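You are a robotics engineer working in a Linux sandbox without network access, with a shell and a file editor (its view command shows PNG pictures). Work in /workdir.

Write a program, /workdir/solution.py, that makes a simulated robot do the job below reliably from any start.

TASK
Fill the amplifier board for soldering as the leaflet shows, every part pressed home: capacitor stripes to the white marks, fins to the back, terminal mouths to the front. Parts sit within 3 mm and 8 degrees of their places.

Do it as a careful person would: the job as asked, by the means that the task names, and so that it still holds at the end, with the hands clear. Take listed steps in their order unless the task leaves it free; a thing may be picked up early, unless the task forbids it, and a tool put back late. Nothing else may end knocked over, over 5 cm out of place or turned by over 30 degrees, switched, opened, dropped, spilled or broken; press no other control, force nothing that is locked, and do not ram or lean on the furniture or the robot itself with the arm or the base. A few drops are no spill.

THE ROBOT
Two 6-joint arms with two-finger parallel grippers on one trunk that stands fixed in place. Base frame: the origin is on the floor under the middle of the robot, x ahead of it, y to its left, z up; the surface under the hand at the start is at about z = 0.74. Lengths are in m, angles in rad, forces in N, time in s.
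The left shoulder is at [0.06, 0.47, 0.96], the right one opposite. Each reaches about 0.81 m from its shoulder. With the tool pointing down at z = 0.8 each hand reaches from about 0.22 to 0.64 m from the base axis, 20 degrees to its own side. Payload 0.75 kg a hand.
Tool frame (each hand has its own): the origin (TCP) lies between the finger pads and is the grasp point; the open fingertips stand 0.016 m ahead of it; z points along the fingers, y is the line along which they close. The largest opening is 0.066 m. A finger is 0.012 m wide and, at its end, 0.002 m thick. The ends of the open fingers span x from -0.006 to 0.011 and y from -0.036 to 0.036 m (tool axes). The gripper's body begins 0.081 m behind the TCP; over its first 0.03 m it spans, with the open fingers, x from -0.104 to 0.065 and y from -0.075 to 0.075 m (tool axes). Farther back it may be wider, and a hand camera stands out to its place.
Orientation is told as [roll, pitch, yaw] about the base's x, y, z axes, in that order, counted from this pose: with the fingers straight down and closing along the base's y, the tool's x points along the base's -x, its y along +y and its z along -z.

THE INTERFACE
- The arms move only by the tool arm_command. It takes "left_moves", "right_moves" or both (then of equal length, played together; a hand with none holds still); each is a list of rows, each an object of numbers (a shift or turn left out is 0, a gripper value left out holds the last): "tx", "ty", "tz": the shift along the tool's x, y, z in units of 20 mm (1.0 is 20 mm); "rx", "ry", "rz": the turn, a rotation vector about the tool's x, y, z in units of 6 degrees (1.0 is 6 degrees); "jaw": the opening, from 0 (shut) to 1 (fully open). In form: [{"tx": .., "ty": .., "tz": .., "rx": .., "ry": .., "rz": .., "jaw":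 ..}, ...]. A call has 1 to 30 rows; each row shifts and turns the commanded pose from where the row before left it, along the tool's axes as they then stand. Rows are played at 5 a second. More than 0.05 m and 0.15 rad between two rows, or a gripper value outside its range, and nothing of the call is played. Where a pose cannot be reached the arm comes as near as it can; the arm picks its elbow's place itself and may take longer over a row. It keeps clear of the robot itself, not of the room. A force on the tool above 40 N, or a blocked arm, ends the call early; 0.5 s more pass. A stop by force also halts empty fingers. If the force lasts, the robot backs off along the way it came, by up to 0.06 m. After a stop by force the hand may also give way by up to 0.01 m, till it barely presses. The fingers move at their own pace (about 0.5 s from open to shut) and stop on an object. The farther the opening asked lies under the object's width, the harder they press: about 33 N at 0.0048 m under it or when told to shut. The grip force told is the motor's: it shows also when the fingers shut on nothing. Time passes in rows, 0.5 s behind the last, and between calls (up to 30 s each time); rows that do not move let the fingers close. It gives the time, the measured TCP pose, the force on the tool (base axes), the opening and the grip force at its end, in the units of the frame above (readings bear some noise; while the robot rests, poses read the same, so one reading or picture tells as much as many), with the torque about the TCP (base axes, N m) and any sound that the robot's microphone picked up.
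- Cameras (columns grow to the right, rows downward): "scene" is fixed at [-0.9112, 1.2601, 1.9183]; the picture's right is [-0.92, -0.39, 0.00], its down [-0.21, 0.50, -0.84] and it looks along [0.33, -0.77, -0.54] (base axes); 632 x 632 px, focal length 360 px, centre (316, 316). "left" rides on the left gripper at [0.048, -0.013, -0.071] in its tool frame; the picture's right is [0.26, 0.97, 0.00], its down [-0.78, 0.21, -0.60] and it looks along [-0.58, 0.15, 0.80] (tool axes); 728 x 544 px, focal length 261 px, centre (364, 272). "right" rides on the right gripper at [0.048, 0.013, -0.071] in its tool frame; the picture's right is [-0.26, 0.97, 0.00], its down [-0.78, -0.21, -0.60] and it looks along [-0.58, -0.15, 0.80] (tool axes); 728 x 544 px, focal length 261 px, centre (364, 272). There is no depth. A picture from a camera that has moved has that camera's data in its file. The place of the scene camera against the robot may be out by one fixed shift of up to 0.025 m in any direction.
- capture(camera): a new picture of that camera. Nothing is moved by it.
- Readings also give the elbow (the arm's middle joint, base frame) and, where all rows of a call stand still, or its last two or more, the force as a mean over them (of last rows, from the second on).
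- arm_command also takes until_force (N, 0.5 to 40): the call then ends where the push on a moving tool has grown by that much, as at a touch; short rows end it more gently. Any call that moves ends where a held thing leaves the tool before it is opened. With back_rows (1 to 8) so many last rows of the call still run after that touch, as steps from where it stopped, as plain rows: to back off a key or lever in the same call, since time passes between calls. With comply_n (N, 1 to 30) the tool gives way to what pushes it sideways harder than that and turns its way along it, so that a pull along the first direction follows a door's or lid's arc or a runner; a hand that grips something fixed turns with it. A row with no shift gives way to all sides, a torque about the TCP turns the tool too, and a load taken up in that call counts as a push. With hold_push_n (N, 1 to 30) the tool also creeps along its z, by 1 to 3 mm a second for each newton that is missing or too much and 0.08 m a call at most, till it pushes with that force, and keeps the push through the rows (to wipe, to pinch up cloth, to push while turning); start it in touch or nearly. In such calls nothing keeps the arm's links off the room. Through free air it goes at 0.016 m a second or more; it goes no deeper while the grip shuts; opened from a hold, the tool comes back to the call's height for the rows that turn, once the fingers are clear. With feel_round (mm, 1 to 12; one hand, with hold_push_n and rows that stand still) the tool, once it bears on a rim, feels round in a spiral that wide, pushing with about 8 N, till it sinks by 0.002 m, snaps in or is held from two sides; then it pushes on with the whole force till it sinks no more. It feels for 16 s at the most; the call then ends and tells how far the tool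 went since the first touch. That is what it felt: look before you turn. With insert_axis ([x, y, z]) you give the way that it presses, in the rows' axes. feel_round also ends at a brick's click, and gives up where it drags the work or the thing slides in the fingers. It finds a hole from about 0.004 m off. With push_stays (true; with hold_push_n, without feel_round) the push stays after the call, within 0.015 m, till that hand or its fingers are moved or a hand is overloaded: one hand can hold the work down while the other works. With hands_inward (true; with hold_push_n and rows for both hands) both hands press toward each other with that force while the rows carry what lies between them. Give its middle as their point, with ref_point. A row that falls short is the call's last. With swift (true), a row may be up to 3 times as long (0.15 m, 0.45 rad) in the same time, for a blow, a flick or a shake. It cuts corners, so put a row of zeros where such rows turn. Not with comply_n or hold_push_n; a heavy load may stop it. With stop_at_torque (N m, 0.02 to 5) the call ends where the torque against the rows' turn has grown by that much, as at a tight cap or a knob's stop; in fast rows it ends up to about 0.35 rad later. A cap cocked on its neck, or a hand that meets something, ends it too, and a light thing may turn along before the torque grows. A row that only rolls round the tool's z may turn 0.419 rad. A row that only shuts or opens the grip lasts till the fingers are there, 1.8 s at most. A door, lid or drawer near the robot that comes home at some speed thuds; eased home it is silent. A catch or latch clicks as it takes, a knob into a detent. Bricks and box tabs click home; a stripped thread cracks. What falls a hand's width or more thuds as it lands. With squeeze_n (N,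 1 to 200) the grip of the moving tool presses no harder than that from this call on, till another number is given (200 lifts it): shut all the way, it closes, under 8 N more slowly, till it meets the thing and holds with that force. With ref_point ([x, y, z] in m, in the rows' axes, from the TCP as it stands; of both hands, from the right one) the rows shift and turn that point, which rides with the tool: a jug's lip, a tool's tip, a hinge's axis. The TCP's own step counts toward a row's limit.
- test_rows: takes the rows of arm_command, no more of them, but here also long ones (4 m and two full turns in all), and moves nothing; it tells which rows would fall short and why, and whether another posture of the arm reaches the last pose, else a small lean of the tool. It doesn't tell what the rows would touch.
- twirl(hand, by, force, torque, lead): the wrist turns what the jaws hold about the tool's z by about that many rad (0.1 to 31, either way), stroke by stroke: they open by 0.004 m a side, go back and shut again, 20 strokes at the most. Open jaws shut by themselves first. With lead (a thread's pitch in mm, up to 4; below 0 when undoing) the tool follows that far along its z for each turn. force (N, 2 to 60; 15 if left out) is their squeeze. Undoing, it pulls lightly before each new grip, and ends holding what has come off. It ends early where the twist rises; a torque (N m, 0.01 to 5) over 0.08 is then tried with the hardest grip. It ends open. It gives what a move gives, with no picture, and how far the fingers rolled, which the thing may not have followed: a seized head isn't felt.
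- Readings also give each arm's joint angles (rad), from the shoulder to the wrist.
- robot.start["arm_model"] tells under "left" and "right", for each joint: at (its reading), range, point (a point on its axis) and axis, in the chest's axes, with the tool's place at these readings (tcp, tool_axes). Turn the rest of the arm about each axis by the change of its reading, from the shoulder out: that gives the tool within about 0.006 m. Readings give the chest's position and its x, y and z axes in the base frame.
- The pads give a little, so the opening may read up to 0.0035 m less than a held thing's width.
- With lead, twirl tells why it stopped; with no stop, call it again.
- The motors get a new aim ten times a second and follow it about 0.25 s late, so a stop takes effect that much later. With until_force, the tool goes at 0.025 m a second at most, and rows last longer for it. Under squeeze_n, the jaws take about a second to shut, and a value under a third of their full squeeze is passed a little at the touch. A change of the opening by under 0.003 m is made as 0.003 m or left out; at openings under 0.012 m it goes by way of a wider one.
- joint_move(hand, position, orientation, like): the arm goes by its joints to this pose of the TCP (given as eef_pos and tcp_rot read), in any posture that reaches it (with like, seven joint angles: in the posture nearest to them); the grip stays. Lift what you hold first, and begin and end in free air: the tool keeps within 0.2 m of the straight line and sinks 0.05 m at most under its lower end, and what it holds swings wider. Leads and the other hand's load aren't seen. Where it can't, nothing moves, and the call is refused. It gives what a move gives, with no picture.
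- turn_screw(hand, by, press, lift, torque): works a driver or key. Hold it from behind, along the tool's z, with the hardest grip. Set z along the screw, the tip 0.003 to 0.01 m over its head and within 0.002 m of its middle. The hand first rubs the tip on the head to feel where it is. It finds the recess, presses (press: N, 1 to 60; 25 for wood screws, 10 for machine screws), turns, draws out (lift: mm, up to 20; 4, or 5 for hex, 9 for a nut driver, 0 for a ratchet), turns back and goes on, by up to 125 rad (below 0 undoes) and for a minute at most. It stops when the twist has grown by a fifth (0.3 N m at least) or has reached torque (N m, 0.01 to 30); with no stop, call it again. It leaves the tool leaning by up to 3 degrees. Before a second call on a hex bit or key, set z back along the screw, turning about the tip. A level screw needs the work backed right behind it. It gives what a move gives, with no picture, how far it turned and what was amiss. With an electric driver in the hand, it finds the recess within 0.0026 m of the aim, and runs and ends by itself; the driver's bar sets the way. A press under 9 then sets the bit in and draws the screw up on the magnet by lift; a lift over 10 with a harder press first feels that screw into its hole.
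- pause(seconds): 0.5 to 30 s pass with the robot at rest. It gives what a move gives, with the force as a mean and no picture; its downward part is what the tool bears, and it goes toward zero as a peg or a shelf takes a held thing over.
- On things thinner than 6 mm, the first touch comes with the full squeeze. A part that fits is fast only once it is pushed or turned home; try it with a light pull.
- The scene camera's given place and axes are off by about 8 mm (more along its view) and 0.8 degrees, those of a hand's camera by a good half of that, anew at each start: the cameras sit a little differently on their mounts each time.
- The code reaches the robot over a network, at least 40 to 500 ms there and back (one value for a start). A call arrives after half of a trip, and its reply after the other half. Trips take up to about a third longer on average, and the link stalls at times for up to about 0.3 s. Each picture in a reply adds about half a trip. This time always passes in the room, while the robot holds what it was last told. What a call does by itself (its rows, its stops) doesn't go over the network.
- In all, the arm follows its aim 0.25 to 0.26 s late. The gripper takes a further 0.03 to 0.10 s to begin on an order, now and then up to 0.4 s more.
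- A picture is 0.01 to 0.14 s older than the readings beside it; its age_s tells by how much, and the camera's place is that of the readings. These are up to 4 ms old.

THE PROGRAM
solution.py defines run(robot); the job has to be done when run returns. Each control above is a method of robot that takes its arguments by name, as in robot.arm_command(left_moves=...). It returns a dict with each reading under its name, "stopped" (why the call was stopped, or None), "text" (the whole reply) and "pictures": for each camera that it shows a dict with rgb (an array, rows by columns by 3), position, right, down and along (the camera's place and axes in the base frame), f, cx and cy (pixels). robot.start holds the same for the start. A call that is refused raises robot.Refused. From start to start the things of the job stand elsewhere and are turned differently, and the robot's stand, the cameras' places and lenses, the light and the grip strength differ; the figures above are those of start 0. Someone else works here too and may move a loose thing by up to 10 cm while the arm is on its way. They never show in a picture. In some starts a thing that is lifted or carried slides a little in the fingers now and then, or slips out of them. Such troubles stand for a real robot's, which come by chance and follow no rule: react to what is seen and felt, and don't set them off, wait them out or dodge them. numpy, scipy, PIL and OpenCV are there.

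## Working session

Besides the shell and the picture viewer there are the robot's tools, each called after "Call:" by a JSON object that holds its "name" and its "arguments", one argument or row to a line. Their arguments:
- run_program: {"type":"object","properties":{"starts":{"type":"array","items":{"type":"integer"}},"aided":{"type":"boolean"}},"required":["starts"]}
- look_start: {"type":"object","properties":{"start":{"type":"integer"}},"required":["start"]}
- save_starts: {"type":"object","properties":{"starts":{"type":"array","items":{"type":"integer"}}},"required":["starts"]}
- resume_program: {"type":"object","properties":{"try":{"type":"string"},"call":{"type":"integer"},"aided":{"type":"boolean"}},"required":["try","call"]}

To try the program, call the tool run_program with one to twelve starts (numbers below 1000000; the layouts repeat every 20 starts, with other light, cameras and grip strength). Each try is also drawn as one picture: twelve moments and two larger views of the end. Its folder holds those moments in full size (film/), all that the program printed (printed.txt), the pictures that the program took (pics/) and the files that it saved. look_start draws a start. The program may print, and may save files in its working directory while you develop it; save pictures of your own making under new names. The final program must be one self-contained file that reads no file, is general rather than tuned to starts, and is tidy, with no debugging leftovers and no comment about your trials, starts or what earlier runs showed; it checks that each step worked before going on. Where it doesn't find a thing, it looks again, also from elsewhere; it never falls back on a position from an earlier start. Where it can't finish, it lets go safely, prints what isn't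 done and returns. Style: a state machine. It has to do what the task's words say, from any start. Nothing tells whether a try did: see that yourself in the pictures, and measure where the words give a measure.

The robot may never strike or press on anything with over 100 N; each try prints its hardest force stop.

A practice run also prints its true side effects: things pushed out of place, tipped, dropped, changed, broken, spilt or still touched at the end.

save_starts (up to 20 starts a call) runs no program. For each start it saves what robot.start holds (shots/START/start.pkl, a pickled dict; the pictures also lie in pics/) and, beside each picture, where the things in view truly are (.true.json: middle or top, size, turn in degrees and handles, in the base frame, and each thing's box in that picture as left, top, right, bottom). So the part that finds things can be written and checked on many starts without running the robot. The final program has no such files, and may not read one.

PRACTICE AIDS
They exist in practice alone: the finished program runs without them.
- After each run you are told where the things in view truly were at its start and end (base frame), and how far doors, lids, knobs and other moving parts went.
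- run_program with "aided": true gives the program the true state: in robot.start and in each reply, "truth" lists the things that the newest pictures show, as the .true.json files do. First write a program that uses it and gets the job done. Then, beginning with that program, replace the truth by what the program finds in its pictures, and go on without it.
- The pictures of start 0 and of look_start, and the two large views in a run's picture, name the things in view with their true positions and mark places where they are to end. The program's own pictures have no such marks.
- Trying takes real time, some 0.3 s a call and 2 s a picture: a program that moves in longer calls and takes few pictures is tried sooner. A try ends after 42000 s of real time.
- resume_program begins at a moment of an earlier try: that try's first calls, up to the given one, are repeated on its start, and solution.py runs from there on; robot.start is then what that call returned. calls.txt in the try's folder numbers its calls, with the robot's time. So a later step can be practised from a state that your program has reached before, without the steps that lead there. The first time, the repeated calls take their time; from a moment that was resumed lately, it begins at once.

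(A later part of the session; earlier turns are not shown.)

```bash
cd /workdir/dev; cat src/20_edges.py src/30_things.py
```

```text
# ---------------------------------------------------------------- fitting shapes to pictures

STEP, LINE, ANY = 0, 1, 2      # an edge that is brighter inside, a thin bright line, any change of colour


class View:
    """A picture with the pose of its camera and a mask of the pixels that may be used."""

    def __init__(self, picture, camera):
        self.rgb = picture["rgb"].astype(np.float32)
        self.f = picture["f"]
        self.centre = np.array([picture["cx"], picture["cy"]]) - 0.5
        self.camera = camera
        self.free = np.ones(self.rgb.shape[:2], bool)

    def project(self, points):
        local = apply(inv(self.camera), points)
        depth = np.maximum(local[..., 2:], 1e-4)
        return self.centre + self.f * local[..., :2] / depth, local[..., 2]

    def usable(self, points, margin=3):
        pixels, depth = self.project(points)
        height, width = self.free.shape
        inside = (depth > 0.01) & (pixels > margin).all(-1) & (pixels < (width - 1 - margin, height - 1 - margin)).all(-1)
        index = np.rint(pixels * inside[..., None]).astype(int)
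        return inside & self.free[index[..., 1], index[..., 0]]

    def colours(self, pixels):
        grid = pixels.astype(np.float32).reshape(len(pixels), -1, 2)
        return cv2.remap(self.rgb, grid, None, cv2.INTER_LINEAR, borderMode=cv2.BORDER_REPLICATE).reshape(pixels.shape[:-1] + (3,))


def edge_points(points, along, inward, kind, mix=(1, 1, 1)):
    """Rows of: point, direction, inner side, colour mix that shows the edge, kind."""
    rows = np.empty((len(points), 13))
    rows[:, 0:3], rows[:, 3:6], rows[:, 6:9], rows[:, 9:12], rows[:, 12] = points, along, inward, unit(np.array(mix, float)), kind
    return rows


def segment(start, end, inward, kind, mix=(1, 1, 1), pitch=1.5 * MM):
    start, end = np.array(start, float), np.array(end, float)
    count = max(1, int(round(np.linalg.norm(end - start) / pitch)) - 1)
    share = (np.arange(count) + 1) / (count + 1)
    return edge_points(start + share[:, None] * (end - start), unit(end - start), inward, kind, mix)


def arc(centre, radius, kind, mix=(1, 1, 1), span=(0, 2 * np.pi), pitch=1.5 * MM):
    count = max(4, int(radius * (span[1] - span[0]) / pitch))
    angle = span[0] + (np.arange(count) + 0.5) / count * (span[1] - span[0])
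    outward = np.c_[np.cos(angle), np.sin(angle), np.zeros(count)]
    return edge_points(centre + radius * outward, np.cross(EZ, outward), -outward, kind, mix)


def rectangle(centre, size, kind, mix=(1, 1, 1), pitch=1.5 * MM):
    a, b = EX * size[0] / 2, EY * size[1] / 2
    return np.vstack([segment(centre + p - q, centre + p + q, -unit(p), kind, mix, pitch)
                      for p, q in ((a, b), (-a, b), (b, a), (-b, a))])


def carried(frame, edges):
    result = edges.copy()
    result[:, 0:3] = apply(frame, edges[:, 0:3])
    result[:, 3:6] = edges[:, 3:6] @ frame[:3, :3].T
    result[:, 6:9] = edges[:, 6:9] @ frame[:3, :3].T
    return result


class Box:
    """An upright box between two corners."""

    def __init__(self, low, high):
        self.low, self.high = np.minimum(low, high) * MM, np.maximum(low, high) * MM

    def distance(self, points):
        beyond = np.maximum(self.low - points, points - self.high)
        return np.linalg.norm(np.maximum(beyond, 0), axis=1) + np.minimum(beyond.max(1), 0)

    def hides(self, eye, points, grow):
        ray = points - eye
        ray = np.where(np.abs(ray) < 1e-9, 1e-9, ray)
        a, b = (self.low - grow - eye) / ray, (self.high + grow - eye) / ray
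        near, far = np.minimum(a, b).max(1), np.maximum(a, b).min(1)
        return (near < far) & (near < 1) & (far > 0)

    def edges(self, eye, kind=ANY, mix=(1, 1, 1), creases=True, pitch=1.5 * MM):
        rows, corner = [np.empty((0, 13))], (self.low, self.high)
        for along in range(3):
            i, j = (along + 1) % 3, (along + 2) % 3
            for si, sj in ((0, 0), (0, 1), (1, 0), (1, 1)):
                start = self.low.copy()
                start[i], start[j] = corner[si][i], corner[sj][j]
                end = start.copy()
                end[along] = self.high[along]
                facing = int((eye[i] > start[i]) == si) + int((eye[j] > start[j]) == sj)
                inward = np.eye(3)[i] * (1 - 2 * si) + np.eye(3)[j] * (1 - 2 * sj)
                if facing == 1:
                    rows.append(segment(start, end, inward, kind, mix, pitch))
                elif facing == 2 and creases:
                    rows.append(segment(start, end, np.eye(3)[i] * (1 - 2 * si) - np.eye(3)[j] * (1 - 2 * sj), ANY, pitch=pitch))
        return np.vstack(rows)


class Rod:
    """An upright cylinder."""

    def __init__(self, radius, bottom, top, x=0.0, y=0.0):
        self.radius, self.bottom, self.top, self.axis = radius * MM, bottom * MM, top * MM, np.array([x, y, 0.0]) * MM

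    def distance(self, points):
        beyond = np.c_[np.hypot(*(points - self.axis)[:, :2].T) - self.radius, np.maximum(self.bottom - points[:, 2], points[:, 2] - self.top)]
        return np.linalg.norm(np.maximum(beyond, 0), axis=1) + np.minimum(beyond.max(1), 0)

    def hides(self, eye, points, grow):
        ray, start = points - eye, eye - self.axis
        a, b = (ray[:, :2] ** 2).sum(1) + 1e-12, ray[:, :2] @ start[:2]
        root = b * b - a * (start[:2] @ start[:2] - max(self.radius + grow, 0) ** 2)
        half = np.sqrt(np.maximum(root, 0))
        rise = np.where(np.abs(ray[:, 2]) < 1e-9, 1e-9, ray[:, 2])
        p, q = (self.bottom - grow - eye[2]) / rise, (self.top + grow - eye[2]) / rise
        near, far = np.maximum((-b - half) / a, np.minimum(p, q)), np.minimum((half - b) / a, np.maximum(p, q))
        return (root > 0) & (near < far) & (near < 1) & (far > 0)

    def edges(self, eye, kind=ANY, mix=(1, 1, 1), creases=True, pitch=1.5 * MM):
        toward = eye - self.axis
        facing = np.arctan2(toward[1], toward[0])
        half = np.arccos(min(1.0, self.radius / np.linalg.norm(toward[:2])))
        near, far = (facing - half, facing + half), (facing + half, facing - half + 2 * np.pi)
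        rows = []
        for side in near:
            outward = np.array([np.cos(side), np.sin(side), 0])
            foot = self.axis + self.radius * outward
            rows.append(segment(foot + self.bottom * EZ, foot + self.top * EZ, -outward, kind, mix, pitch))
        for height, up in ((self.top, 1), (self.bottom, -1)):
            centre = self.axis + height * EZ
            if (eye[2] - height) * up > 0:
                rows.append(arc(centre, self.radius, kind, mix, far, pitch))
                if creases:
                    rows.append(arc(centre, self.radius, ANY, span=near, pitch=pitch))
            else:
                rim = arc(centre, self.radius, kind, mix, near, pitch)
                rim[:, 6:9] = -up * EZ
                rows.append(rim)
        return np.vstack(rows)


class Roll:
    """A cylinder that lies along y at some height."""

    def __init__(self, radius, start, end, height):
        self.rod, self.frame = Rod(radius, start, end), pose(height * MM * EZ, rot(-EX * np.pi / 2))
        self.back = inv(self.frame)

    def distance(self, points):
        return self.rod.distance(apply(self.back, points))

    def hides(self, eye, points, grow):
        return self.rod.hides(apply(self.back, eye), apply(self.back, points), grow)

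    def edges(self, eye, **style):
        return carried(self.frame, self.rod.edges(apply(self.back, eye), **style))


def unhidden(eye, points, bodies, grow):
    """Which points the eye sees past the bodies, which are pairs of a pose and a list of solids."""
    seen = np.ones(len(points), bool)
    for frame, solids in bodies:
        back = inv(frame)
        local_eye, local = apply(back, eye), apply(back, points)
        for solid in solids:
            seen &= ~solid.hides(local_eye, local, grow)
    return seen


class Profiles:
    """How strongly the picture shows each edge point's kind of edge, along the normal through that point."""
    FINE = 0.5      # pixels from one sample to the next

    def __init__(self, view, edges, pivot, reach, thin=2.5):
        pixels, depth = view.project(edges[:, 0:3])
        tangent = unit(view.project(edges[:, 0:3] + 1e-4 * edges[:, 3:6])[0] - pixels)
        normal = np.c_[-tangent[:, 1], tangent[:, 0]]
        inner = view.project(edges[:, 0:3] + 1e-4 * edges[:, 6:9])[0] - pixels
        normal *= np.where((inner * normal).sum(1) < 0, -1, 1)[:, None]
        cell = np.c_[np.floor(pixels / thin), np.abs(normal[:, 0]) > 0.7]
        self.index = keep = np.sort(np.unique(cell, axis=0, return_index=True)[1])
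        edges, pixels, depth, tangent, normal = edges[keep], pixels[keep], depth[keep], tangent[keep], normal[keep]
        self.edges, self.pixels, self.normal = edges, pixels, normal

        slope = np.c_[normal, -(normal * (pixels - view.centre)).sum(1) / view.f] * (view.f / depth)[:, None]
        slope = slope @ view.camera[:3, :3].T
        self.jacobian = np.c_[slope, np.cross(edges[:, 0:3] - pivot, slope)]

        self.half = int(reach / self.FINE)
        offsets = np.arange(-self.half - 8, self.half + 9) * self.FINE
        line = pixels[:, None] + offsets[None, :, None] * normal[:, None]
        colour = sum(view.colours(line + side * tangent[:, None]) for side in (-1, 0, 1)) / 3
        gain = 130 / (40 + ndimage.maximum_filter1d(ndimage.uniform_filter1d(colour.max(2), 5, axis=1), 13, axis=1))
        mixed = (colour * edges[:, None, 9:12]).sum(2)
        step = 2 * ndimage.gaussian_filter1d(mixed, 1.6, axis=1, order=1)
        ridge = -5 * ndimage.gaussian_filter1d(mixed, 1.8, axis=1, order=2)
        change = 2 * np.linalg.norm(ndimage.gaussian_filter1d(colour, 1.6, axis=1, order=1), axis=2)
        kind = edges[:, 12:13]
        self.raw = np.where(kind == STEP, step, np.where(kind == LINE, ridge, change))[:, 8:-8]
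        level = np.maximum(self.raw, 0) * np.minimum(gain[:, 8:-8], 1.5)
        self.strength = level ** 2 / (level ** 2 + 6.0 ** 2)
        middle = self.raw[:, 1:-1]
        self.peak = np.pad((middle > self.raw[:, :-2]) & (middle >= self.raw[:, 2:]), ((0, 0), (1, 1)))
        self.peak &= self.raw > 0.45 * ndimage.maximum_filter1d(self.raw, 9, axis=1)

    def score(self, steps, blur):
        """For each step of the shape, how well its edges then lie on edges of the picture."""
        peaks = self.strength * self.peak
        field = np.minimum(ndimage.gaussian_filter1d(peaks, blur / self.FINE, axis=1, mode="constant") * 2.5 * blur / self.FINE, 1)
        field = np.pad(field - field.mean(1, keepdims=True), ((0, 0), (1, 1))).astype(np.float32)
        index = np.rint((self.jacobian / self.FINE).astype(np.float32) @ steps.T.astype(np.float32)).astype(np.int32)
        return np.take_along_axis(field, np.clip(index + self.half + 1, 0, 2 * self.half + 2), axis=1).sum(0)

    def match(self, step, width):
        """The offset of the edge that each point belongs to, and its weight."""
        expected = self.jacobian @ step
        offsets = np.arange(-self.half, self.half + 1) * self.FINE
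        merit = self.strength * self.peak / (1 + ((offsets - expected[:, None]) / width) ** 2) ** 2
        best = np.clip(merit.argmax(1), 1, 2 * self.half - 1)
        rows = np.arange(len(best))
        a, b, c = (self.raw[rows, best + k] for k in (-1, 0, 1))
        found = offsets[best] + self.FINE * np.clip(0.5 * (a - c) / np.minimum(a - 2 * b + c, -1e-6), -0.5, 0.5)
        return found, self.strength[rows, best] * self.peak[rows, best] / (1 + ((found - expected) / width) ** 2) ** 2


class Fit:
    """A pose fitted to pictures, its covariance, the share of edge points that agree, and their number."""

    def __init__(self, frame, covariance, agreement=0.0, support=0.0):
        self.frame, self.covariance, self.agreement, self.support = frame, covariance, agreement, support


def fit_pose(views, outline, prior, covariance, noise=0.6, start=None):
    """Fit a shape's pose. outline(view, frame) gives the edge points that the view would show of it."""
    random = np.random.default_rng(0)
    information = np.linalg.inv(covariance)
    frame = prior if start is None else start
    for stage, reach in enumerate((None, 7, 4, 3)):
        sets = [(view, outline(view, frame)) for view in views]
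        sets = [(view, edges) for view, edges in sets if len(edges) > 3]
        if not sets:
            return Fit(prior, covariance)
        step, scatter = np.zeros(6), np.linalg.cholesky(covariance)
        if stage == 0:
            reach = max(np.percentile(np.linalg.norm(Profiles(view, edges[::5], frame[:3, 3], 1).jacobian @ scatter, axis=1), 70)
                        for view, edges in sets) * 3
            reach = float(np.clip(reach, 5, 45))
        profiles = [Profiles(view, edges, frame[:3, 3], reach, 2.5 if stage else 4.0) for view, edges in sets]
        offset = difference(frame, prior)
        if stage == 0:
            step = search(profiles, scatter, information, offset, reach, random)
        for width in ((2.5, 1.5, 1.0, 1.0), (1.5, 1.0, 0.8), (1.0, 0.7, 0.7), (0.7, 0.7))[stage]:
            normal, pull, weights = information.copy(), -information @ offset, []
            for each in profiles:
                found, weight = each.match(step, width)
                normal += each.jacobian.T @ (each.jacobian * weight[:, None]) / noise ** 2
                pull += each.jacobian.T @ (found * weight) / noise ** 2
                weights.append(weight)
            step = np.linalg.solve(normal, pull)
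        frame = nudged(frame, step)
        weights = np.concatenate(weights)
        result = Fit(frame, np.linalg.inv(normal), weights.mean(), weights.sum())
    return result


def search(profiles, scatter, information, offset, reach, random):
    """The best of many random steps, drawn ever closer around the best ones so far."""
    steps = np.vstack([np.zeros(6), random.standard_normal((1500, 6)) @ scatter.T])
    blur = reach / 7
    while True:
        merit = sum(each.score(steps, max(blur, 1.0)) for each in profiles)
        merit -= np.einsum("ij,jk,ik->i", steps + offset, information, steps + offset) * 0.5
        best = steps[np.argsort(-merit)[:25]]
        if blur < 0.8:
            return best[0]
        blur *= 0.65
        shape = np.linalg.cholesky(0.3 * np.cov(best.T) + scatter @ scatter.T * (0.5 * blur / reach) ** 2)
        steps = np.vstack([best, np.repeat(best, 30, axis=0) + random.standard_normal((750, 6)) @ shape.T])




# ---------------------------------------------------------------- the things of the job (sizes in mm)

WHITE, DARK = (1, 0.3, 1), (-1, -1, -1)
FINE = 0.8 * MM
PIN_LENGTH = 7 * MM
HALF_TURN = pose(axes=rot(np.pi * EZ))


def mm(*values):
    return np.array(values, float) * MM


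def patch(centre, u, v, mix):
    """The rim of a rectangle with the half sides u and v."""
    return np.vstack([segment(centre + p - q, centre + p + q, -unit(p), STEP, mix, FINE) for p, q in ((u, v), (-u, v), (v, u), (-v, u))])


class Kind:
    """A kind of part. Its frame lies at its seat, between the pins, with the axes that it has on the finished board.

    marks are pairs of a surface's normal and edges on that surface; a polar part fits only one way round.
    """

    def __init__(self, name, pins, solids, marks=(), polar=True):
        self.name, self.pins, self.solids, self.marks, self.polar = name, mm(*pins), solids, marks, polar
        self.round = isinstance(solids[0], Rod)

    def outline(self, eye):
        """The edges that an eye in the part's frame sees."""
        rows = [solid.edges(eye, pitch=FINE, creases=not (self.round and self.polar)) for solid in self.solids]
        rows += [edges for normal, edges in self.marks if unit(eye - edges[0, 0:3]) @ normal > 0.2]
        rows = np.vstack(rows)
        return rows[unhidden(eye, rows[:, 0:3], [(np.eye(4), self.solids)], -0.4 * MM)]


def capacitor(name, pitch, radius, height, lid):
    top, stripe, bright = mm(0, 0, height + 0.15), 33 * DEG, (1, 1, 0.5)
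    marks = [(EZ, arc(top, lid * MM, STEP, bright, (np.pi / 2 + 0.7, 2.5 * np.pi - 0.7), FINE))]
    for side in (-1, 1):
        outward = np.array([side * np.sin(stripe), np.cos(stripe), 0])
        inward, spoke = side * np.cross(EZ, outward), unit(np.array([1.0, side, 0])) * 0.87 * lid * MM
        marks += [(EZ, segment(top + outward * lid * MM, top + outward * (radius - 0.6) * MM, inward, STEP, bright, FINE)),
                  (outward, segment((outward * radius + 2 * EZ) * MM, (outward * radius + (height - 1) * EZ) * MM, inward, STEP, bright, FINE)),
                  (EZ, segment(top - spoke, top + spoke, np.cross(EZ, spoke), LINE, DARK, FINE))]
    return Kind(name, (pitch / 2, -pitch / 2), [Rod(radius - 0.07, 0.4, height - 0.02 * height)], marks)


def block(depth, width, height):
    return Box((-depth / 2, -width / 2, 0), (depth / 2, width / 2, height))


FUSE = Kind("fuse", (), [Roll(4.95, 9.6, 18.9, 5), Roll(4.95, -18.9, -9.6, 5), Roll(4.7, -9.6, 9.6, 5)], polar=False)
TERMINAL = Kind("terminal block", (5, -5), [block(12.8, 19.4, 19)],
                [(EZ, arc(mm(0, y, 19.7), 2.55 * MM, STEP, (1, 0.7, 0), pitch=FINE)) for y in (5, -5)]
                + [(-EX, patch(mm(-6.4, y, 6), mm(0, 3.2, 0), mm(0, 0, 3.6), (0, -0.3, -1))) for y in (5, -5)])
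RELAY = Kind("relay", (11, -4, -11), [block(12.5, 28.6, 25.1)], [(EZ, patch(mm(0, 11.6, 25.1), mm(5, 0, 0), mm(0, 1.5, 0), DARK))])
RECTIFIER = Kind("rectifier", (12.5, 2.5, -5, -12.5), [Box((-2.8, -15, 0), (2.8, 11, 21)), Box((-2.8, 11, 0), (2.8, 15, 17))])
COIL = Kind("coil", (6, -6), [Rod(8.85, 0, 21.1)], polar=False)
RESISTOR = Kind("resistor", (4.5, -4.5), [block(9.85, 13.8, 26)], polar=False)
SLIM = capacitor("slim capacitor", 5.5, 6.5, 24, 4.25)
MEDIUM = capacitor("medium capacitor", 7.5, 9, 32.1, 5.9)
TRANSISTOR = Kind("transistor", (5.5, 0, -5.5), [Box((2.2, -11.9, 0), (13.4, 11.9, 32.2)), Box((-2.5, -7.75, 0), (2.2, 7.75, 21.3))])
BIG = capacitor("big capacitor", 10, 14.95, 42, 9.9)

# The leaflet's steps, each with its places on the amplifier board.
LEAFLET = (
    ((FUSE, -43, 113), (FUSE, -43, 62)),
    ((TERMINAL, -43, -82), (TERMINAL, -43, -117)),
    ((RELAY, 43, -112), (RECTIFIER, 0, 110)),
    ((COIL, 0, -108), (COIL, -43, -47)),
    ((RESISTOR, 0, -3), (RESISTOR, 0, 28), (RESISTOR, 0, -34), (RESISTOR, 0, -65)),
    ((SLIM, 0, 62), (SLIM, -43, -15)),
    ((MEDIUM, 43, 23), (MEDIUM, -43, 18)),
    ((TRANSISTOR, 41, -20), (TRANSISTOR, 41, -64)),
    ((BIG, 43, 66), (BIG, 43, 113)),
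)
FUSE_SEAT = 4.5     # height of the clips' seats over the board


def print_of(kind, centre):
    """The white print and the holes of one place."""
    boxes = {FUSE: (17.7, 45.7), TERMINAL: (15.6, 22.5), RELAY: (15.7, 31.6), RECTIFIER: (8.6, 32.5), RESISTOR: (12.6, 16.6)}
    rings = {COIL: 10.75, SLIM: 8.25, MEDIUM: 10.75, BIG: 16.75}
    halved = kind.round and kind.polar
    if kind in boxes:
        rows = [rectangle(centre, mm(*boxes[kind]), LINE, WHITE)]
    elif halved:
        radius = rings[kind] * MM
        rows = [arc(centre, radius, LINE, WHITE, (np.pi + 0.1, 2 * np.pi - 0.1)), arc(centre, radius + 0.4 * MM, STEP, WHITE, (0, np.pi))]
        rows += [segment(centre + side * radius * EX, centre + side * mm(2.5, 0, 0), EY, STEP, WHITE) for side in (-1, 1)]
    elif kind.round:
        rows = [arc(centre, rings[kind] * MM, LINE, WHITE)]
    else:
        rows = [rectangle(centre + mm(9.05, 0, 0), mm(10.2, 27.5), STEP, WHITE), segment(centre + mm(-4.3, -13.3, 0), centre + mm(-4.3, 13.3, 0), EX, LINE, WHITE)]
        rows += [segment(centre + mm(-4.3, y, 0), centre + mm(3.9, y, 0), EY, LINE, WHITE) for y in (-13.3, 13.3)]
    for y in kind.pins:
        rows.append(arc(centre + y * EY, 0.9 * MM, STEP, DARK))
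        if y < 0 or not halved:
            rows.append(arc(centre + y * EY, 2.4 * MM, STEP, WHITE, pitch=2.5 * MM))
    return np.vstack(rows)


class Board:
    """The amplifier board in its holder; the frame lies on its top, on the middle row."""
    HEIGHT = 39.8 * MM      # over the tray
    solids = [Box((-64, -140, -6), (66, 140, -0.6))] + [Box((-42, side * 134, -40), (44, side * 162, 4)) for side in (-1, 1)]
    solids += [Box((-50.5, y + side * 10.5, 0), (-35.5, y + side * 21.5, 14.5)) for kind, _, y in LEAFLET[0] for side in (-1, 1)]
    edges = np.vstack([print_of(kind, mm(x, y, 0)) for step in LEAFLET for kind, x, y in step]
                      + [segment(mm(65.8, -138, 0), mm(65.8, 138, 0), -EX, STEP, (0, 1, -1), 4 * MM)])

    @classmethod
    def outline(cls, eye):
        return cls.edges


class Tray:
    """The blue job board with its slotted strips and the fuses' cradles; the frame lies on the middle of its top."""
    SIZE = mm(309, 798.6)
    ROWS, SLOT, TOP = (-75, 0, 75), (185, 375), 12.5
    CRADLES = ((-105, 45), (-105, -45))
    strips = [Box((x - 15, side * 185, 0), (x + 15, side * 375, 12.5)) for x in ROWS for side in (-1, 1)]
    posts = [Box((x + a * 5.5, y + b * 11.4, 0), (x + a * 10, y + b * 18.6, 11)) for x, y in CRADLES for a in (-1, 1) for b in (-1, 1)]
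    solids = strips + posts + [Box((-155, -400, -12), (155, 400, -0.6))]
    edges = np.vstack([rectangle(np.zeros(3), SIZE, STEP, (-1, 0, 1), 5 * MM), rectangle(np.zeros(3), SIZE - 12.4 * MM, LINE, (1, 1, 0), 5 * MM)]
                      + [segment(mm(x + a * 1.42, side * 186, 12.5), mm(x + a * 1.42, side * 374, 12.5), a * EX, STEP, (1, 0.5, 0.5), 3 * MM)
                         for x in ROWS for side in (-1, 1) for a in (-1, 1)])

    @classmethod
    def outline(cls, eye):
        return np.vstack([cls.edges] + [strip.edges(eye, STEP, (1, 0, -0.7), pitch=2.5 * MM) for strip in cls.strips])


class Hand:
    """The gripper in its tool frame. A finger's y counts outward from half the opening."""
    FINGER = np.array([(-1.5, 0, 15.5), (6.5, 0.3, 17), (-1.5, 2, 15.5), (6.5, 2.2, 17), (-23.5, 6, -45), (-26, 7, -54), (-22, 7.5, -59), (17.6, 7.8, -59),
                       (25.2, 7.2, -52), (23.8, 6.4, -44.5), (16.6, 27.7, -58.4), (21.9, 21.1, -41.1), (25.2, 25.6, -44.9), (16.9, 21, -29),
                       (-16.9, 21, -29), (-24, 26, -50)]) * MM
    LINES = (((-1.35, -0.11, 14.8), (-23.3, 6.04, -45.3), (1, 0, -0.3)), ((7.6, 1.0, 16.8), (16.9, 21.0, -29.0), (-1, -0.5, -0.3)))

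    @classmethod
    def fingers(cls, gap):
        return [(cls.FINGER + gap / 2 * EY) * (1, side, 1) for side in (-1, 1)]

    @classmethod
    def outline(cls, gap):
        return np.vstack([segment((mm(*start) + gap / 2 * EY) * (1, side, 1), (mm(*end) + gap / 2 * EY) * (1, side, 1),
                                  np.multiply(inward, (1, side, 1)), STEP, DARK, MM) for start, end, inward in cls.LINES for side in (-1, 1)])
```

```bash
cd /workdir/dev; cat src/40_arm.py src/50_sight.py
```

```text
# ---------------------------------------------------------------- arms

JOINTS = [0, 1, 3, 4, 5, 6]     # the readings hold one joint that the arm hasn't
DOWN = np.diag([-1.0, 1.0, -1.0])


def cross_matrix(vector):
    return np.array([[0, -vector[2], vector[1]], [vector[2], 0, -vector[0]], [-vector[1], vector[0], 0]])


def lever(offset):
    """Turns the step of a frame into the step of a frame that is fixed to it at this offset."""
    result = np.eye(6)
    result[:3, 3:] = -cross_matrix(offset)
    return result


def both(axes):
    return np.kron(np.eye(2), axes)


class Chain:
    """An arm's joints as its model tells them."""

    def __init__(self, model, chest):
        self.zero, self.range = np.array(model["at"])[JOINTS], np.array(model["range"])[JOINTS]
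        self.points, self.axes = np.array(model["point"])[JOINTS] + chest, unit(np.array(model["axis"])[JOINTS])
        self.tool = pose(model["tcp"] + chest, Rotation.from_matrix(np.array(model["tool_axes"]).T).as_matrix())

    def forward(self, joints):
        """The tool's pose and its Jacobian."""
        turn, shift, axes, points = np.eye(3), np.zeros(3), np.empty((6, 3)), np.empty((6, 3))
        for i in range(6):
            axes[i], points[i] = turn @ self.axes[i], turn @ self.points[i] + shift
            turn = turn @ rot(self.axes[i] * (joints[i] - self.zero[i]))
            shift = points[i] - turn @ self.points[i]
        tool = pose(shift, turn) @ self.tool
        return tool, np.vstack([np.cross(axes, tool[:3, 3] - points).T, axes.T])

    def inverse(self, tool, joints):
        """The joints for a pose, found from joints nearby; None where it is out of reach."""
        joints = np.array(joints, float)
        for _ in range(40):
            reached, jacobian = self.forward(joints)
            error = difference(tool, reached)
            if np.abs(error).max() < 1e-6:
                return joints
            step = np.linalg.solve(jacobian.T @ jacobian + 1e-7 * np.eye(6), jacobian.T @ error)
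            joints += step * min(1, 0.3 / np.abs(step).max())
        return None


class Calibration:
    """A Kalman filter for what the readings don't tell.

    For each arm: the joints' offsets, their sag, the step of its base and that of its camera; then the step of the amplifier board.
    """
    OFFSET, SAG, BASE, MOUNT, SIZE = slice(0, 6), slice(6, 9), slice(9, 15), slice(15, 21), 21
    BOARD = slice(42, 48)

    def __init__(self):
        arm = np.r_[[0.035] * 6, [0.012] * 3, [10 * MM] * 3, [0.015] * 3, [4 * MM] * 3, [0.5 * DEG] * 3]
        self.state = np.zeros(48)
        self.covariance = np.diag(np.r_[arm, arm, mm(4, 4, 0.5), 0.002, 0.002, 0.02] ** 2)

    def expected(self, slope, noise):
        return slope @ self.covariance @ slope.T + noise

    def learn(self, slope, noise, prior, covariance, fit):
        """Take in a fit that began from a prior with this covariance, without counting that prior twice."""
        total = np.linalg.inv(fit.covariance)
        information, pull = total - np.linalg.inv(covariance), total @ difference(fit.frame, prior)
        gain = self.covariance @ slope.T @ np.linalg.inv(np.eye(6) + information @ self.expected(slope, noise))
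        self.state += gain @ pull
        self.covariance -= gain @ information @ slope @ self.covariance
        self.covariance = (self.covariance + self.covariance.T) / 2
        self.covariance += np.diag(np.r_[np.tile(np.r_[[1e-4] * 6, [0] * 15], 2), [0] * 6] ** 2)


class Arm:
    """One arm: its readings, where its tool truly is, and moves that allow for the play in its joints."""
    PLAY = np.array([5.5, 15.0, 4.0, 3.0, 2.5, 4.0]) * 1e-3       # half the dead band of each joint
    DROOP = np.array([0.0, -14.0, 8.0, 0.0, -6.0, 0.0]) * 1e-3    # aim minus reading in the middle of that band

    def __init__(self, robot, name, calibration):
        self.robot, self.name, self.calibration = robot, name, calibration
        self.side = 1 if name == "left" else -1
        self.first = 0 if name == "left" else Calibration.SIZE
        start = robot.start
        self.chain = Chain(start["arm_model"][name], np.array(start["chest position"]))
        self.shoulder = self.chain.points[1]
        self.read(start)
        self.told_mount = inv(self.told) @ camera_pose(start["pictures"][name])
        self.aim = self.joints.copy()
        self.lead = np.array([self.DROOP - self.PLAY, self.DROOP + self.PLAY])     # aim minus reading on the way down and up
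        self.jaw = 1.0

    def read(self, reply):
        self.told = pose(reply[self.name + "_eef_pos"], Rotation.from_euler("xyz", reply[self.name + "_tcp_rot"]).as_matrix() @ DOWN)
        rough = np.array(reply[self.name + "_joint angles"])[JOINTS]
        exact = self.chain.inverse(self.told, rough)
        self.joints = exact if exact is not None and np.abs(exact - rough).max() < 0.02 else rough
        self.gap, self.squeeze = reply[self.name + "_finger_gap"], reply[self.name + "_finger_force"]
        self.force = np.array(reply.get(self.name + "_mean force", reply[self.name + "_ft_force"]))

    # where things truly are

    def part(self, piece):
        return self.calibration.state[self.first:self.first + Calibration.SIZE][piece]

    def base(self):
        return nudged(pose(self.shoulder), self.part(Calibration.BASE)) @ pose(-self.shoulder)

    def sag(self, joints):
        """How each joint's sag moves it; it grows with the reach beyond that joint."""
        result = np.zeros((6, 3))
        result[[1, 2, 4], [0, 1, 2]] = self.chain.forward(joints)[1][2, [1, 2, 4]] / 0.5 + (1.0, 0.7, 0.1)
        return result

    def bend(self, joints):
        return self.part(Calibration.OFFSET) + self.sag(joints) @ self.part(Calibration.SAG)

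    def tool_at(self, joints):
        return self.base() @ self.chain.forward(joints + self.bend(joints))[0]

    def joints_for(self, tool, near):
        true = self.chain.inverse(inv(self.base()) @ tool, near + self.bend(near))
        return None if true is None else true - self.bend(true)

    @property
    def tool(self):
        return self.tool_at(self.joints)

    @property
    def mount(self):
        return nudged(self.told_mount, self.part(Calibration.MOUNT))

    def camera_slope(self):
        """How the camera's pose changes with the calibration's state."""
        tool, jacobian = self.chain.forward(self.joints + self.bend(self.joints))
        eye = (tool @ self.mount)[:3, 3]
        joints = lever(eye - tool[:3, 3]) @ jacobian
        slope = np.zeros((6, len(self.calibration.state)))
        slope[:, self.first:self.first + Calibration.SIZE] = np.c_[joints, joints @ self.sag(self.joints), lever(eye - self.shoulder), both(tool[:3, :3])]
        return slope

    # moving

    def play(self, aims, jaw=None, still=0, **options):
        """Send the joints' aims as rows. Returns the last reply."""
        last, rows = self.chain.forward(self.aim)[0], []
        for aim in aims:
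            new = self.chain.forward(aim)[0]
            step = difference(new, last)
            count = int(np.ceil(max(np.linalg.norm(step[:3]) / 0.049, np.linalg.norm(step[3:]) / 0.147, 1e-9)))
            for _ in range(count):
                local = both(last[:3, :3].T) @ step / count
                rows.append(dict(zip(("tx", "ty", "tz", "rx", "ry", "rz"), map(float, np.r_[local[:3] / 0.02, local[3:] / (6 * DEG)]))))
                last = nudged(last, step / count)
            self.aim = aim
        rows += [{"tx": 0.0} for _ in range(still)]
        if jaw is not None:
            rows[0]["jaw"] = self.jaw = float(np.clip(jaw, 0, 1))
        for first in range(0, len(rows), 30):
            reply = self.robot.arm_command(**{self.name + "_moves": rows[first:first + 30]}, **options)
            self.read(reply)
            if reply["stopped"] or "out of reach" in reply["text"]:
                self.aim = self.joints.copy()
                return reply
        return reply

    def follow(self, path, jaw=None, learn=True, **options):
        """Go through a list of joint readings, each joint's aim leading by its play."""
        lead, anchor, way, aims = np.clip(self.aim - self.joints, *self.lead), self.joints, np.zeros(6), []
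        for joints in path:
            moved = np.abs(joints - anchor) > 0.0006
            way = np.where(moved, np.sign(joints - anchor), way)
            anchor = np.where(moved, joints, anchor)
            lead = np.where(way > 0, self.lead[1], np.where(way < 0, self.lead[0], lead))
            aims.append(joints + lead)
        reply = self.play(aims, jaw, **options)
        if learn and not reply["stopped"]:
            miss = np.clip(path[-1] - self.joints, -0.012, 0.012) * np.abs(way)
            self.lead += miss * np.array([np.where(way < 0, 0.4, 0.15), np.where(way > 0, 0.4, 0.15)])
            middle, half = self.lead.mean(0), np.clip((self.lead[1] - self.lead[0]) / 2, 0.3 * self.PLAY, 1.7 * self.PLAY)
            self.lead = np.array([middle - half, middle + half])
        return reply

    def line(self, goal, stride=0.02):
        """The joints along the straight line to a pose of the tool; None where it leaves the arm's reach."""
        start, joints, path = self.tool, self.joints, []
        step = difference(goal, start)
        count = int(np.ceil(max(np.linalg.norm(step[:3]) / stride, np.linalg.norm(step[3:]) / 0.1, 1e-9)))
        for i in range(1, count + 1):
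            joints = self.joints_for(nudged(start, step * i / count), joints)
            if joints is None:
                return None
            path.append(joints)
        return path

    def sweep(self, start, goal):
        """The joints along the straight line in their own space."""
        step = difference(self.tool_at(goal), self.tool_at(start))
        count = int(np.ceil(max(np.linalg.norm(step[:3]) / 0.035, np.abs(goal - start).max() / 0.12, np.linalg.norm(step[3:]) / 0.12, 1e-9)))
        return [start + (goal - start) * i / count for i in range(1, count + 1)]


def camera_pose(picture):
    return pose(picture["position"], Rotation.from_matrix(np.array([picture["right"], picture["down"], picture["along"]]).T).as_matrix())


# ---------------------------------------------------------------- seeing

READING_NOISE = spread(0.2 * MM, 0.8e-3)


class Part:
    def __init__(self, kind, frame):
        self.kind, self.frame = kind, frame
        self.holder = None      # the arm that holds it; its frame is then relative to that arm's tool

    @property
    def where(self):
        return self.frame if self.holder is None else self.holder.tool @ self.frame


class Scene:
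    """What is known of the bench, and the looks that keep it up to date."""

    def __init__(self, robot):
        self.robot, self.calibration = robot, Calibration()
        self.arms = [Arm(robot, name, self.calibration) for name in ("left", "right")]
        self.tray = self.rough_board = None
        self.parts = []

    @property
    def board(self):
        return nudged(self.rough_board, self.calibration.state[Calibration.BOARD])

    def fixtures(self):
        return [(self.tray, Tray.solids), (self.board, Board.solids)]

    def bodies(self, without=None):
        return [(part.where, part.kind.solids) for part in self.parts if part is not without]

    def hide_fingers(self, view, arm):
        """Mask the fingers, and the dark shapes that reach into the picture from its rim."""
        mask = np.zeros(view.free.shape, np.uint8)
        for finger in Hand.fingers(arm.gap):
            pixels = view.project(apply(view.camera @ inv(arm.mount), finger))[0]
            cv2.fillConvexPoly(mask, cv2.convexHull(np.clip(pixels, -3000, 3000).astype(np.int32)), 1)
        view.free = cv2.dilate(mask, np.ones((7, 7), np.uint8)) == 0

    def fit_fingers(self, arm, picture):
        """Learn from the fingers how the camera sits on the hand."""
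        view, mount = View(picture, arm.mount), arm.mount
        slope = np.zeros((6, len(self.calibration.state)))
        slope[:, arm.first:arm.first + Calibration.SIZE][:, Calibration.MOUNT] = -np.eye(6)
        noise, pivot = spread(0.4 * MM, 0.3 * DEG), pose(mount[:3, 3])
        covariance = self.calibration.expected(slope, noise)

        def outline(view, frame):
            edges = carried(frame @ inv(pivot), Hand.outline(arm.gap))
            return edges[view.usable(edges[:, 0:3])]

        fit = fit_pose([view], outline, pivot, covariance)
        if fit.agreement > 0.4:
            self.calibration.learn(slope, noise, pivot, covariance, fit)
        return fit

    def fit_fixture(self, arm, view, fixture):
        """Learn from the tray or the amplifier board where the camera is."""
        view.camera = arm.tool @ arm.mount
        eye, frame = view.camera[:3, 3], self.board if fixture is Board else self.tray
        slope = -arm.camera_slope()
        if fixture is Board:
            slope[:, Calibration.BOARD] = lever(eye - frame[:3, 3])
        covariance, pivot = 2 * self.calibration.expected(slope, 2 * READING_NOISE), pose(eye)
        edges = carried(frame, fixture.outline(apply(inv(frame), eye)))
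        edges = edges[np.linalg.norm(edges[:, 0:3] - eye, axis=1) < 0.4]
        edges = edges[view.usable(edges[:, 0:3], -40 if np.trace(covariance[:3, :3]) > 0.003 ** 2 and False else 3)]
        edges = edges[unhidden(eye, edges[:, 0:3], self.fixtures(), -0.2 * MM) & unhidden(eye, edges[:, 0:3], self.bodies(), 0.7 * MM)]

        def outline(view, moved):
            rows = carried(moved @ inv(pivot), edges)
            return rows[view.usable(rows[:, 0:3])]

        fit = fit_pose([view], outline, pivot, covariance)
        if fit.agreement > 0.35 and fit.support > 40:
            self.calibration.learn(slope, READING_NOISE, pivot, covariance, fit)
            view.camera = inv(fit.frame @ inv(pivot)) @ view.camera
        return fit

    def look(self, arm, fingers=False):
        """Take a picture with this hand's camera and learn from it. Returns the view."""
        picture = self.robot.capture(camera=arm.name)["pictures"][arm.name]
        if fingers:
            self.fit_fingers(arm, picture)
        view = View(picture, arm.tool @ arm.mount)
        self.hide_fingers(view, arm)
        order = (Board, Tray) if abs(apply(inv(self.tray), arm.tool[:3, 3])[1]) > 0.16 else (Tray, Board)
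        view.fits = [self.fit_fixture(arm, view, fixture) for fixture in order]
        view.camera = arm.tool @ arm.mount
        return view

    def fit_part(self, views, part, prior, covariance, start=None):
        def outline(view, frame):
            eye = view.camera[:3, 3]
            edges = carried(frame, part.kind.outline(apply(inv(frame), eye)))
            edges = edges[view.usable(edges[:, 0:3])]
            return edges[unhidden(eye, edges[:, 0:3], others, -0.5 * MM)]

        others = self.bodies(part) + self.fixtures()
        return fit_pose(views, outline, prior, covariance, start=start)
```

```bash
cd /workdir/dev; cat xlib.py; echo ------; cat x1.py; echo ------; cat x2.py; echo ------; cat x3.py; echo -----; cat xv.py core.py mont.py plot.py; ls ../runs ../shots | head -80
```

```text
# ---- experiment helpers
import pickle, time
np.set_printoptions(precision=2,suppress=True,linewidth=200)
def orient(yaw,pitch,roll=0): return rot([0,0,yaw*DEG])@rot([roll*DEG,0,0])@rot([0,-pitch*DEG,0])@DOWN
LAYOUT=[(BIG,.64,.21,0),(BIG,.64,.35,1),(MEDIUM,.565,.21,0),(MEDIUM,.64,-.35,0),(SLIM,.49,.28,1),(SLIM,.49,-.35,0),(RESISTOR,.49,.21,0),(RESISTOR,.565,.28,0),(RESISTOR,.49,-.28,0),(RESISTOR,.565,-.35,0),(COIL,.565,.35,0),(COIL,.565,-.21,0),(TRANSISTOR,.64,.28,0),(TRANSISTOR,.64,-.21,0),(RELAY,.64,-.28,1),(RECTIFIER,.49,.35,0),(TERMINAL,.49,-.21,0),(TERMINAL,.565,-.28,1),(FUSE,.4592,.045,0),(FUSE,.4592,-.045,0)]
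class Rec:
    def __init__(s,robot): s.r=robot; s.start=robot.start; s.Refused=robot.Refused; s.n=0; s.last=None; s.truth=None; s.calls=[]
    def __getattr__(s,k):
        def f(**kw):
            rep=getattr(s.r,k)(**kw); s.n+=1
            if k!='capture': s.last=rep
            if rep.get('truth'): s.truth=rep['truth']
            s.calls.append((k,kw,{a:b for a,b in rep.items() if a not in('pictures','truth')}))
            return rep
        return f
class X:
    def __init__(s,robot):
        s.robot=Rec(robot); s.sc=Scene(s.robot); sc=s.sc
        sc.tray=pose((.565,0,.752)); sc.rough_board=pose((.574,0,.7918))
        sc.parts=[Part(k,pose((x,y,.7645 if k is not FUSE else .7584),rot(EZ*np.pi*f))) for k,x,y,f in LAYOUT]
        s.L,s.R=sc.arms; s.views=[]
    def part(s,x,y): return min(s.sc.parts,key=lambda p:np.hypot(*(p.where[:2,3]-(x,y))))
    def solve(s,arm,T):
        d=T[:3,3]-arm.shoulder; az=np.arctan2(d[1],d[0]); yaw=np.arctan2(-T[0,1],T[1,1])
        q=arm.joints_for(T,np.array([az,0.6,1.2,0,1.1,(az-yaw+np.pi)%(2*np.pi)-np.pi]))
        assert q is not None and q[2]>0.45 and q[1]<1.2,('reach',T[:3,3],q)
        return q
    def travel(s,arm,T,jaw=None): return arm.follow(arm.sweep(arm.joints,s.solve(arm,T)),jaw)
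    def err(s,arm,T):
        d=difference(arm.tool,T); return np.r_[d[:3]*1e3,d[3:]/DEG]
    def go(s,arm,T,stride=0.02,**kw): return arm.follow(arm.line(T,stride),**kw)
    def settle(s,arm,T,tol=0.6,ztol=2,n=6):
        out=[]
        for i in range(n):
            e=s.err(arm,T); out.append(e[:3].round(1).tolist())
            if np.hypot(*e[:2])<tol and abs(e[2])<ztol: break
            s.go(arm,T)
        return out
    def look(s,arm,tag='',fingers=False,keep=True):
        c=arm.tool@arm.mount; v=s.sc.look(arm,fingers); v.tag=tag; v.gap=arm.gap; v.tool=arm.tool; v.moved=difference(v.camera,c)
        if keep: s.views.append(dict(tag=tag,rgb=v.rgb.astype(np.uint8),camera=v.camera,gap=arm.gap,tool=arm.tool,f=v.f,hand=arm.name,truth=s.robot.truth,n=s.robot.n,board=s.sc.board,parts=[(p.kind.name,p.where,p.holder is not None) for p in s.sc.parts]))
        return v
    def calibrate(s,arm,verbose=False):
        k=arm.side; s.travel(arm,pose((.42,k*.3,1.0),orient(0,0)),1.)
        for p,y,t,j in (((.55,.2,.9),0,10,1),((.52,.1,.87),25,20,.6),((.56,.0,.87),40,42,.3),((.52,.14,.87),90,0,1),((.55,.28,.87),-60,0,.6),((.55,.25,.86),0,0,1)):
            s.travel(arm,pose((p[0],k*p[1],p[2]),orient(-k*y,t)),j); v=s.look(arm,'cal',True,False)
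            if verbose: print('cal',arm.name,v.moved[:3]*1e3,v.moved[3:]/DEG,[(round(float(f.agreement),2),int(f.support)) for f in v.fits])
    def truth(s,part):
        c=apply(part.where,mm(0,0,10)); T=[t for t in (s.robot.truth or []) if part.kind.name in t['name']]
        if not T: return None
        t=min(T,key=lambda t:np.linalg.norm(t['centre']-c)); return t['centre'],t['yaw'],t['tilt'],t['foot_top_z']
    def save(s): pickle.dump((s.views,s.robot.calls),open('x.pkl','wb'))
    def refit(s,arm,part,tag=''):
        v=s.look(arm,tag); T=arm.tool; W=part.where; pv=pose(apply(T,mm(2.5,0,12)))
        cov=both(T[:3,:3])@np.diag(np.r_[mm(.5,.4,.5),np.array([1.5,6,1.5])*DEG]**2)@both(T[:3,:3]).T
        Lv=lever(W[:3,3]-pv[:3,3]); f=s.sc.fit_part([v],part,W,Lv@cov@Lv.T)
        if f.agreement>0.3: part.frame=inv(T)@f.frame; s.views[-1]['parts']=[(p.kind.name,p.where,p.holder is not None) for p in s.sc.parts]
        return f
    def tips(s,part,place):
        W=inv(place)@part.where; return 'tip',apply(W,-EZ*PIN_LENGTH)*1e3,'rot',rotvec(W[:3,:3])/DEG
def up(T,d,dx=0,dy=0): return pose(T[:3,3]+mm(dx,dy,d),T[:3,:3])
def notes(r): return [l for l in r['text'].split('\n') if not l.startswith(('left','right','chest','t:'))] or ''
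------
def run(robot):
    x=X(robot); a=x.R
    try:
        x.travel(x.L,pose((.35,.45,1.0),orient(0,0)))
        x.calibrate(a,True); print(x.sc.calibration.state[21:]*1e3)
        part=x.part(.49,-.21); G=pose((.49+.0025,-.21,.7645+.021),orient(0,0))
        up=lambda T,d: pose(T[:3,3]+EZ*d*MM,T[:3,:3])
        x.travel(a,up(G,40),0.55); x.look(a,'hover'); print(x.settle(a,up(G,20))); x.look(a,'near')
        x.go(a,G,0.006); print(x.settle(a,G)); x.look(a,'around')
        a.play([],0,still=1); print('gap',a.gap,a.squeeze,x.err(a,G)); x.look(a,'shut'); print(x.truth(part))
        part.frame=inv(a.tool)@part.frame; part.holder=a
        for d in (4,10,30,60): x.go(a,up(G,d),0.006); print(d,x.err(a,up(G,d)),a.force,a.gap)
        x.look(a,'lifted'); print(x.truth(part),part.where[:3,3]*1e3)
        S=x.sc.board@pose(mm(-43,-117,0))@inv(part.frame)
        x.travel(a,up(S,40)); x.look(a,'over'); print(x.settle(a,up(S,11),0.5,1.5)); x.look(a,'close'); print(x.truth(part),part.where[:3,3]*1e3)
        for d in (8,6,4,2,0,-2,-4,-7,-10,-14):
            r=x.go(a,up(S,d),learn=False); print(d,x.err(a,S),a.force,(a.aim-a.joints)*1e3,r['stopped'],[l for l in r['text'].split('\n') if 'sound' in l or 'hear' in l])
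            if d in(6,2,-4,-14): x.look(a,'down%d'%d); print(x.truth(part))
        a.play([],0.55,still=1); print(x.err(a,S)); x.look(a,'open'); print(x.truth(part))
        part.frame=part.where; part.holder=None
        x.go(a,up(S,50),0.01); x.look(a,'left'); print(x.truth(part))
    finally: x.save()
------
def run(robot):
    x=X(robot); a=x.R
    try:
        x.travel(x.L,pose((.35,.45,1.0),orient(0,0)))
        x.calibrate(a)
        part=x.part(.49,-.21); G=pose((.49+.0025,-.21,.7645+.021),orient(0,0))
        x.travel(a,up(G,40),0.55); x.look(a,'hover'); x.settle(a,up(G,20))
        x.go(a,G,0.006); x.settle(a,G)
        a.play([],0,still=1); part.frame=inv(a.tool)@part.frame; part.holder=a
        x.go(a,up(G,10),0.004); x.go(a,up(G,60),0.01); x.refit(a,part,'lifted')
        place=x.sc.board@pose(mm(-43,-117,0)); x.travel(a,up(place@inv(part.frame),40)); x.refit(a,part,'over'); place=x.sc.board@pose(mm(-43,-117,0))
        x.go(a,up(place@inv(part.frame),18))
        for dx,dy in [(0,5),(5,0),(0,0),(0,0),(-1,0),(1,0),(0,1),(0,-1),(-2,0),(2,0),(0,2),(0,-2),(0,0)]:
            S=up(place@inv(part.frame),0,dx,dy)
            x.settle(a,up(S,12),0.4,2,8); x.go(a,up(S,9)); print((dx,dy),'hover',*x.tips(part,place))
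            for d in (5,0,-5):
                r=x.go(a,up(S,d),learn=False); f=x.refit(a,part,'%d,%d d%d'%(dx,dy,d)); print('   ',d,*x.tips(part,place),'F',a.force,round(f.agreement,2),x.truth(part)[1:],notes(r))
            x.go(a,up(S,14),learn=False); x.refit(a,part,'up'); print('    up',*x.tips(part,place),a.force)
    finally: x.save()
------
def run(robot):
    x=X(robot); a=x.R
    try:
        x.travel(x.L,pose((.35,.45,1.0),orient(0,0)))
        x.calibrate(a)
        part=x.part(.49,-.21); G=pose((.49+.0025,-.21,.7645+.021),orient(0,0))
        x.travel(a,up(G,40),0.55); x.look(a,'hover'); x.settle(a,up(G,20))
        x.go(a,G,0.006); x.settle(a,G)
        a.play([],0,still=1); part.frame=inv(a.tool)@part.frame; part.holder=a
        x.go(a,up(G,10),0.004); x.go(a,up(G,60),0.01); x.refit(a,part,'lifted')
        place=x.sc.board@pose(mm(-43,-117,0)); x.travel(a,up(place@inv(part.frame),40)); x.refit(a,part,'over'); place=x.sc.board@pose(mm(-43,-117,0))
        def show(t,r): f=x.refit(a,part,t); print('   ',t,*x.tips(part,place),'F',a.force,x.truth(part)[1:],r['t'],notes(r))
        for dx,dy,fr,n in [(0,0,2,12),(0,0,3,12),(1,1,3,20),(-1,-1,3,20),(0,0,2,25)]:
            S=up(place@inv(part.frame),0,dx,dy)
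            x.go(a,up(S,22)); x.settle(a,up(S,15),0.5,2.5,5); r=x.go(a,up(S,6),0.003,learn=False); print((dx,dy,fr,n)); show('touch',r)
            r=a.play([],still=2,hold_push_n=n,feel_round=fr); show('felt',r); a.aim=a.joints+np.clip(a.aim-a.joints,*a.lead)
            T=a.tool
            for d in (0,5,10,18):
                r=x.go(a,up(T,d),learn=False); show('pull%d'%d,r)
                if x.tips(part,place)[1][2]>2: break
    finally: x.save()
-----
from core import *
import sys,glob
KINDS={k.name:k for k in(FUSE,TERMINAL,RELAY,RECTIFIER,COIL,RESISTOR,SLIM,MEDIUM,TRANSISTOR,BIG)}
def loadx(r): return pickle.load(open(glob.glob('/workdir/runs/%s*'%r)[0]+'/x.pkl','rb'))
def mkview(d): return View(dict(rgb=d['rgb'],f=d['f'],cx=364,cy=272),d['camera'])
def zoom(d,P=None,half=60,s=3.5,ov=True,g=0.7):
    v=mkview(d); P=apply(d['tool'],mm(0,0,15)) if P is None else P
    u,w=v.project(np.array(P))[0]; M=np.array([[-s,0,s*u+half*s],[0,-s,s*w+half*s]]); n=int(2*half*s)
    im=((cv2.warpAffine(d['rgb'],M,(n,n),flags=cv2.INTER_CUBIC)/255)**g*255).astype(np.uint8)
    if ov:
        for name,F,held in d['parts']:
            if np.linalg.norm(F[:3,3]-P)>0.045: continue
            k=KINDS[name]; pts=apply(F,k.outline(apply(inv(F),v.camera[:3,3]))[::3,:3])
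            tips=apply(F,np.array([[0,y,-PIN_LENGTH] for y in k.pins]).reshape(-1,3))
            for Q,c in((pts,(255,255,0)),(tips,(255,0,0))):
                for p in v.project(Q)[0]@M[:,:2].T+M[:,2]: cv2.circle(im,(int(p[0]*4),int(p[1]*4)),4,c,-1,cv2.LINE_AA,2)
    return im
if __name__=='__main__':
    V,_=loadx(sys.argv[1]); sel=eval(sys.argv[2]) if len(sys.argv)>2 else range(len(V)); kw=eval('dict(%s)'%(sys.argv[3] if len(sys.argv)>3 else ''))
    cols=kw.pop('cols',4); mont([('%d %s'%(i,V[i]['tag']),zoom(V[i],**kw)) for i in sel],cols=cols,rot=False)
import glob,os
_d=os.path.dirname(os.path.abspath(__file__))
for _f in sorted(glob.glob(_d+'/src/*.py')): exec(compile(open(_f).read(),_f,'exec'))
np.set_printoptions(precision=4,suppress=True,linewidth=200)
from mont import *
def pic(d): return list(d['pictures'].values())[0]
def campose(p): return pose(p['position'],Rotation.from_matrix(np.array([p['right'],p['down'],p['along']]).T).as_matrix())
def toolpose(d,h): return pose(d[h+'_eef_pos'],Rotation.from_euler('xyz',d[h+'_tcp_rot']).as_matrix()@np.diag([-1.,1,-1]))
def overlay(view,edges,scale=2,col=(255,255,0),img=None,crop=None):
    im=cv2.resize(view.rgb.astype(np.uint8),None,fx=scale,fy=scale,interpolation=cv2.INTER_CUBIC) if img is None else img
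    if len(edges):
        uv,_=view.project(edges[:,:3])
        for u,v in (uv+0.5)*scale-0.5:
            if abs(u)<1e4 and abs(v)<1e4: cv2.circle(im,(int(round(u*4)),int(round(v*4))),3,col,-1,cv2.LINE_AA,2)
    return im
import sys,glob,pickle,numpy as np
from PIL import Image, ImageDraw
def loadlog(r):
    return pickle.load(open(glob.glob('/workdir/runs/%s*'%r)[0]+'/log.pkl','rb'))
def mont(items,out='/tmp/m.png',cols=2,rot=True,scale=1.0,crop=None):
    ims=[]
    for name,a in items:
        im=Image.fromarray(np.ascontiguousarray(a))
        if crop: im=im.crop(crop)
        if rot: im=im.rotate(180)
        if scale!=1: im=im.resize((int(im.width*scale),int(im.height*scale)),Image.LANCZOS)
        ImageDraw.Draw(im).text((4,4),str(name),fill=(255,255,0))
        ims.append(im.convert('RGB'))
    w=max(i.width for i in ims);h=max(i.height for i in ims)
    W=Image.new('RGB',(w*cols,h*((len(ims)+cols-1)//cols)))
    for i,im in enumerate(ims): W.paste(im,((i%cols)*w,(i//cols)*h))
    W.save(out)
if __name__=='__main__':
    L=loadlog(sys.argv[1])
    it=[(f"{a} {L[int(a)]['tag']}",list(L[int(a)]['pictures'].values())[0]['rgb']) for a in sys.argv[2].split(',')]
    kw=eval('dict(%s)'%(sys.argv[3] if len(sys.argv)>3 else ''))
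    mont(it,**kw)
import numpy as np, cv2
COL=[(200,60,0),(0,0,220),(0,150,0),(150,0,150),(0,140,200),(90,90,90)]
def panel(series,title='',w=320,h=240,line=True):
    im=np.full((h,w,3),255,np.uint8)
    series=[(np.arange(len(s)),np.array(s,float)) if np.ndim(s[0])==0 else (np.array(s[0],float),np.array(s[1],float)) for s in series]
    X=np.concatenate([s[0] for s in series]);Y=np.concatenate([s[1] for s in series])
    x0,x1,y0,y1=X.min(),X.max()+1e-9,Y.min(),Y.max()+1e-9
    f=lambda x,y:(int(40+(x-x0)/(x1-x0)*(w-48)),int(h-18-(y-y0)/(y1-y0)*(h-36)))
    for y in np.linspace(y0,y1,5): cv2.line(im,f(x0,y),f(x1,y),(225,225,225)); cv2.putText(im,'%.3g'%y,(0,f(x0,y)[1]+3),0,0.33,(0,0,0))
    for x in np.linspace(x0,x1,5): cv2.line(im,f(x,y0),f(x,y1),(225,225,225)); cv2.putText(im,'%.3g'%x,(min(f(x,y0)[0]-8,w-28),h-4),0,0.33,(0,0,0))
    if y0<0<y1: cv2.line(im,f(x0,0),f(x1,0),(150,150,150))
    for k,(x,y) in enumerate(series):
        P=[f(a,b) for a,b in zip(x,y)]
        if line: cv2.polylines(im,[np.array(P)],False,COL[k%6],1,cv2.LINE_AA)
        for p in P: cv2.circle(im,p,1 if len(P)>80 else 2,COL[k%6],-1)
    cv2.putText(im,title,(44,11),0,0.4,(0,0,0)); return im
def grid(P,cols,out='/tmp/m.png'):
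    while len(P)%cols: P.append(np.full_like(P[0],255))
    cv2.imwrite(out,np.vstack([np.hstack(P[i:i+cols]) for i in range(0,len(P),cols)]))
../runs:
002_start1
003_start2
004_start2
005_start6
006_start6
007_start12
007_start14
007_start19
007_start3
007_start8
008_start2
009_start2
010_start2
011_start2
012_start2
013_start2

../shots:
0
1
10
11
12
13
14
15
16
17
18
19
2
3
4
5
6
7
8
9
```

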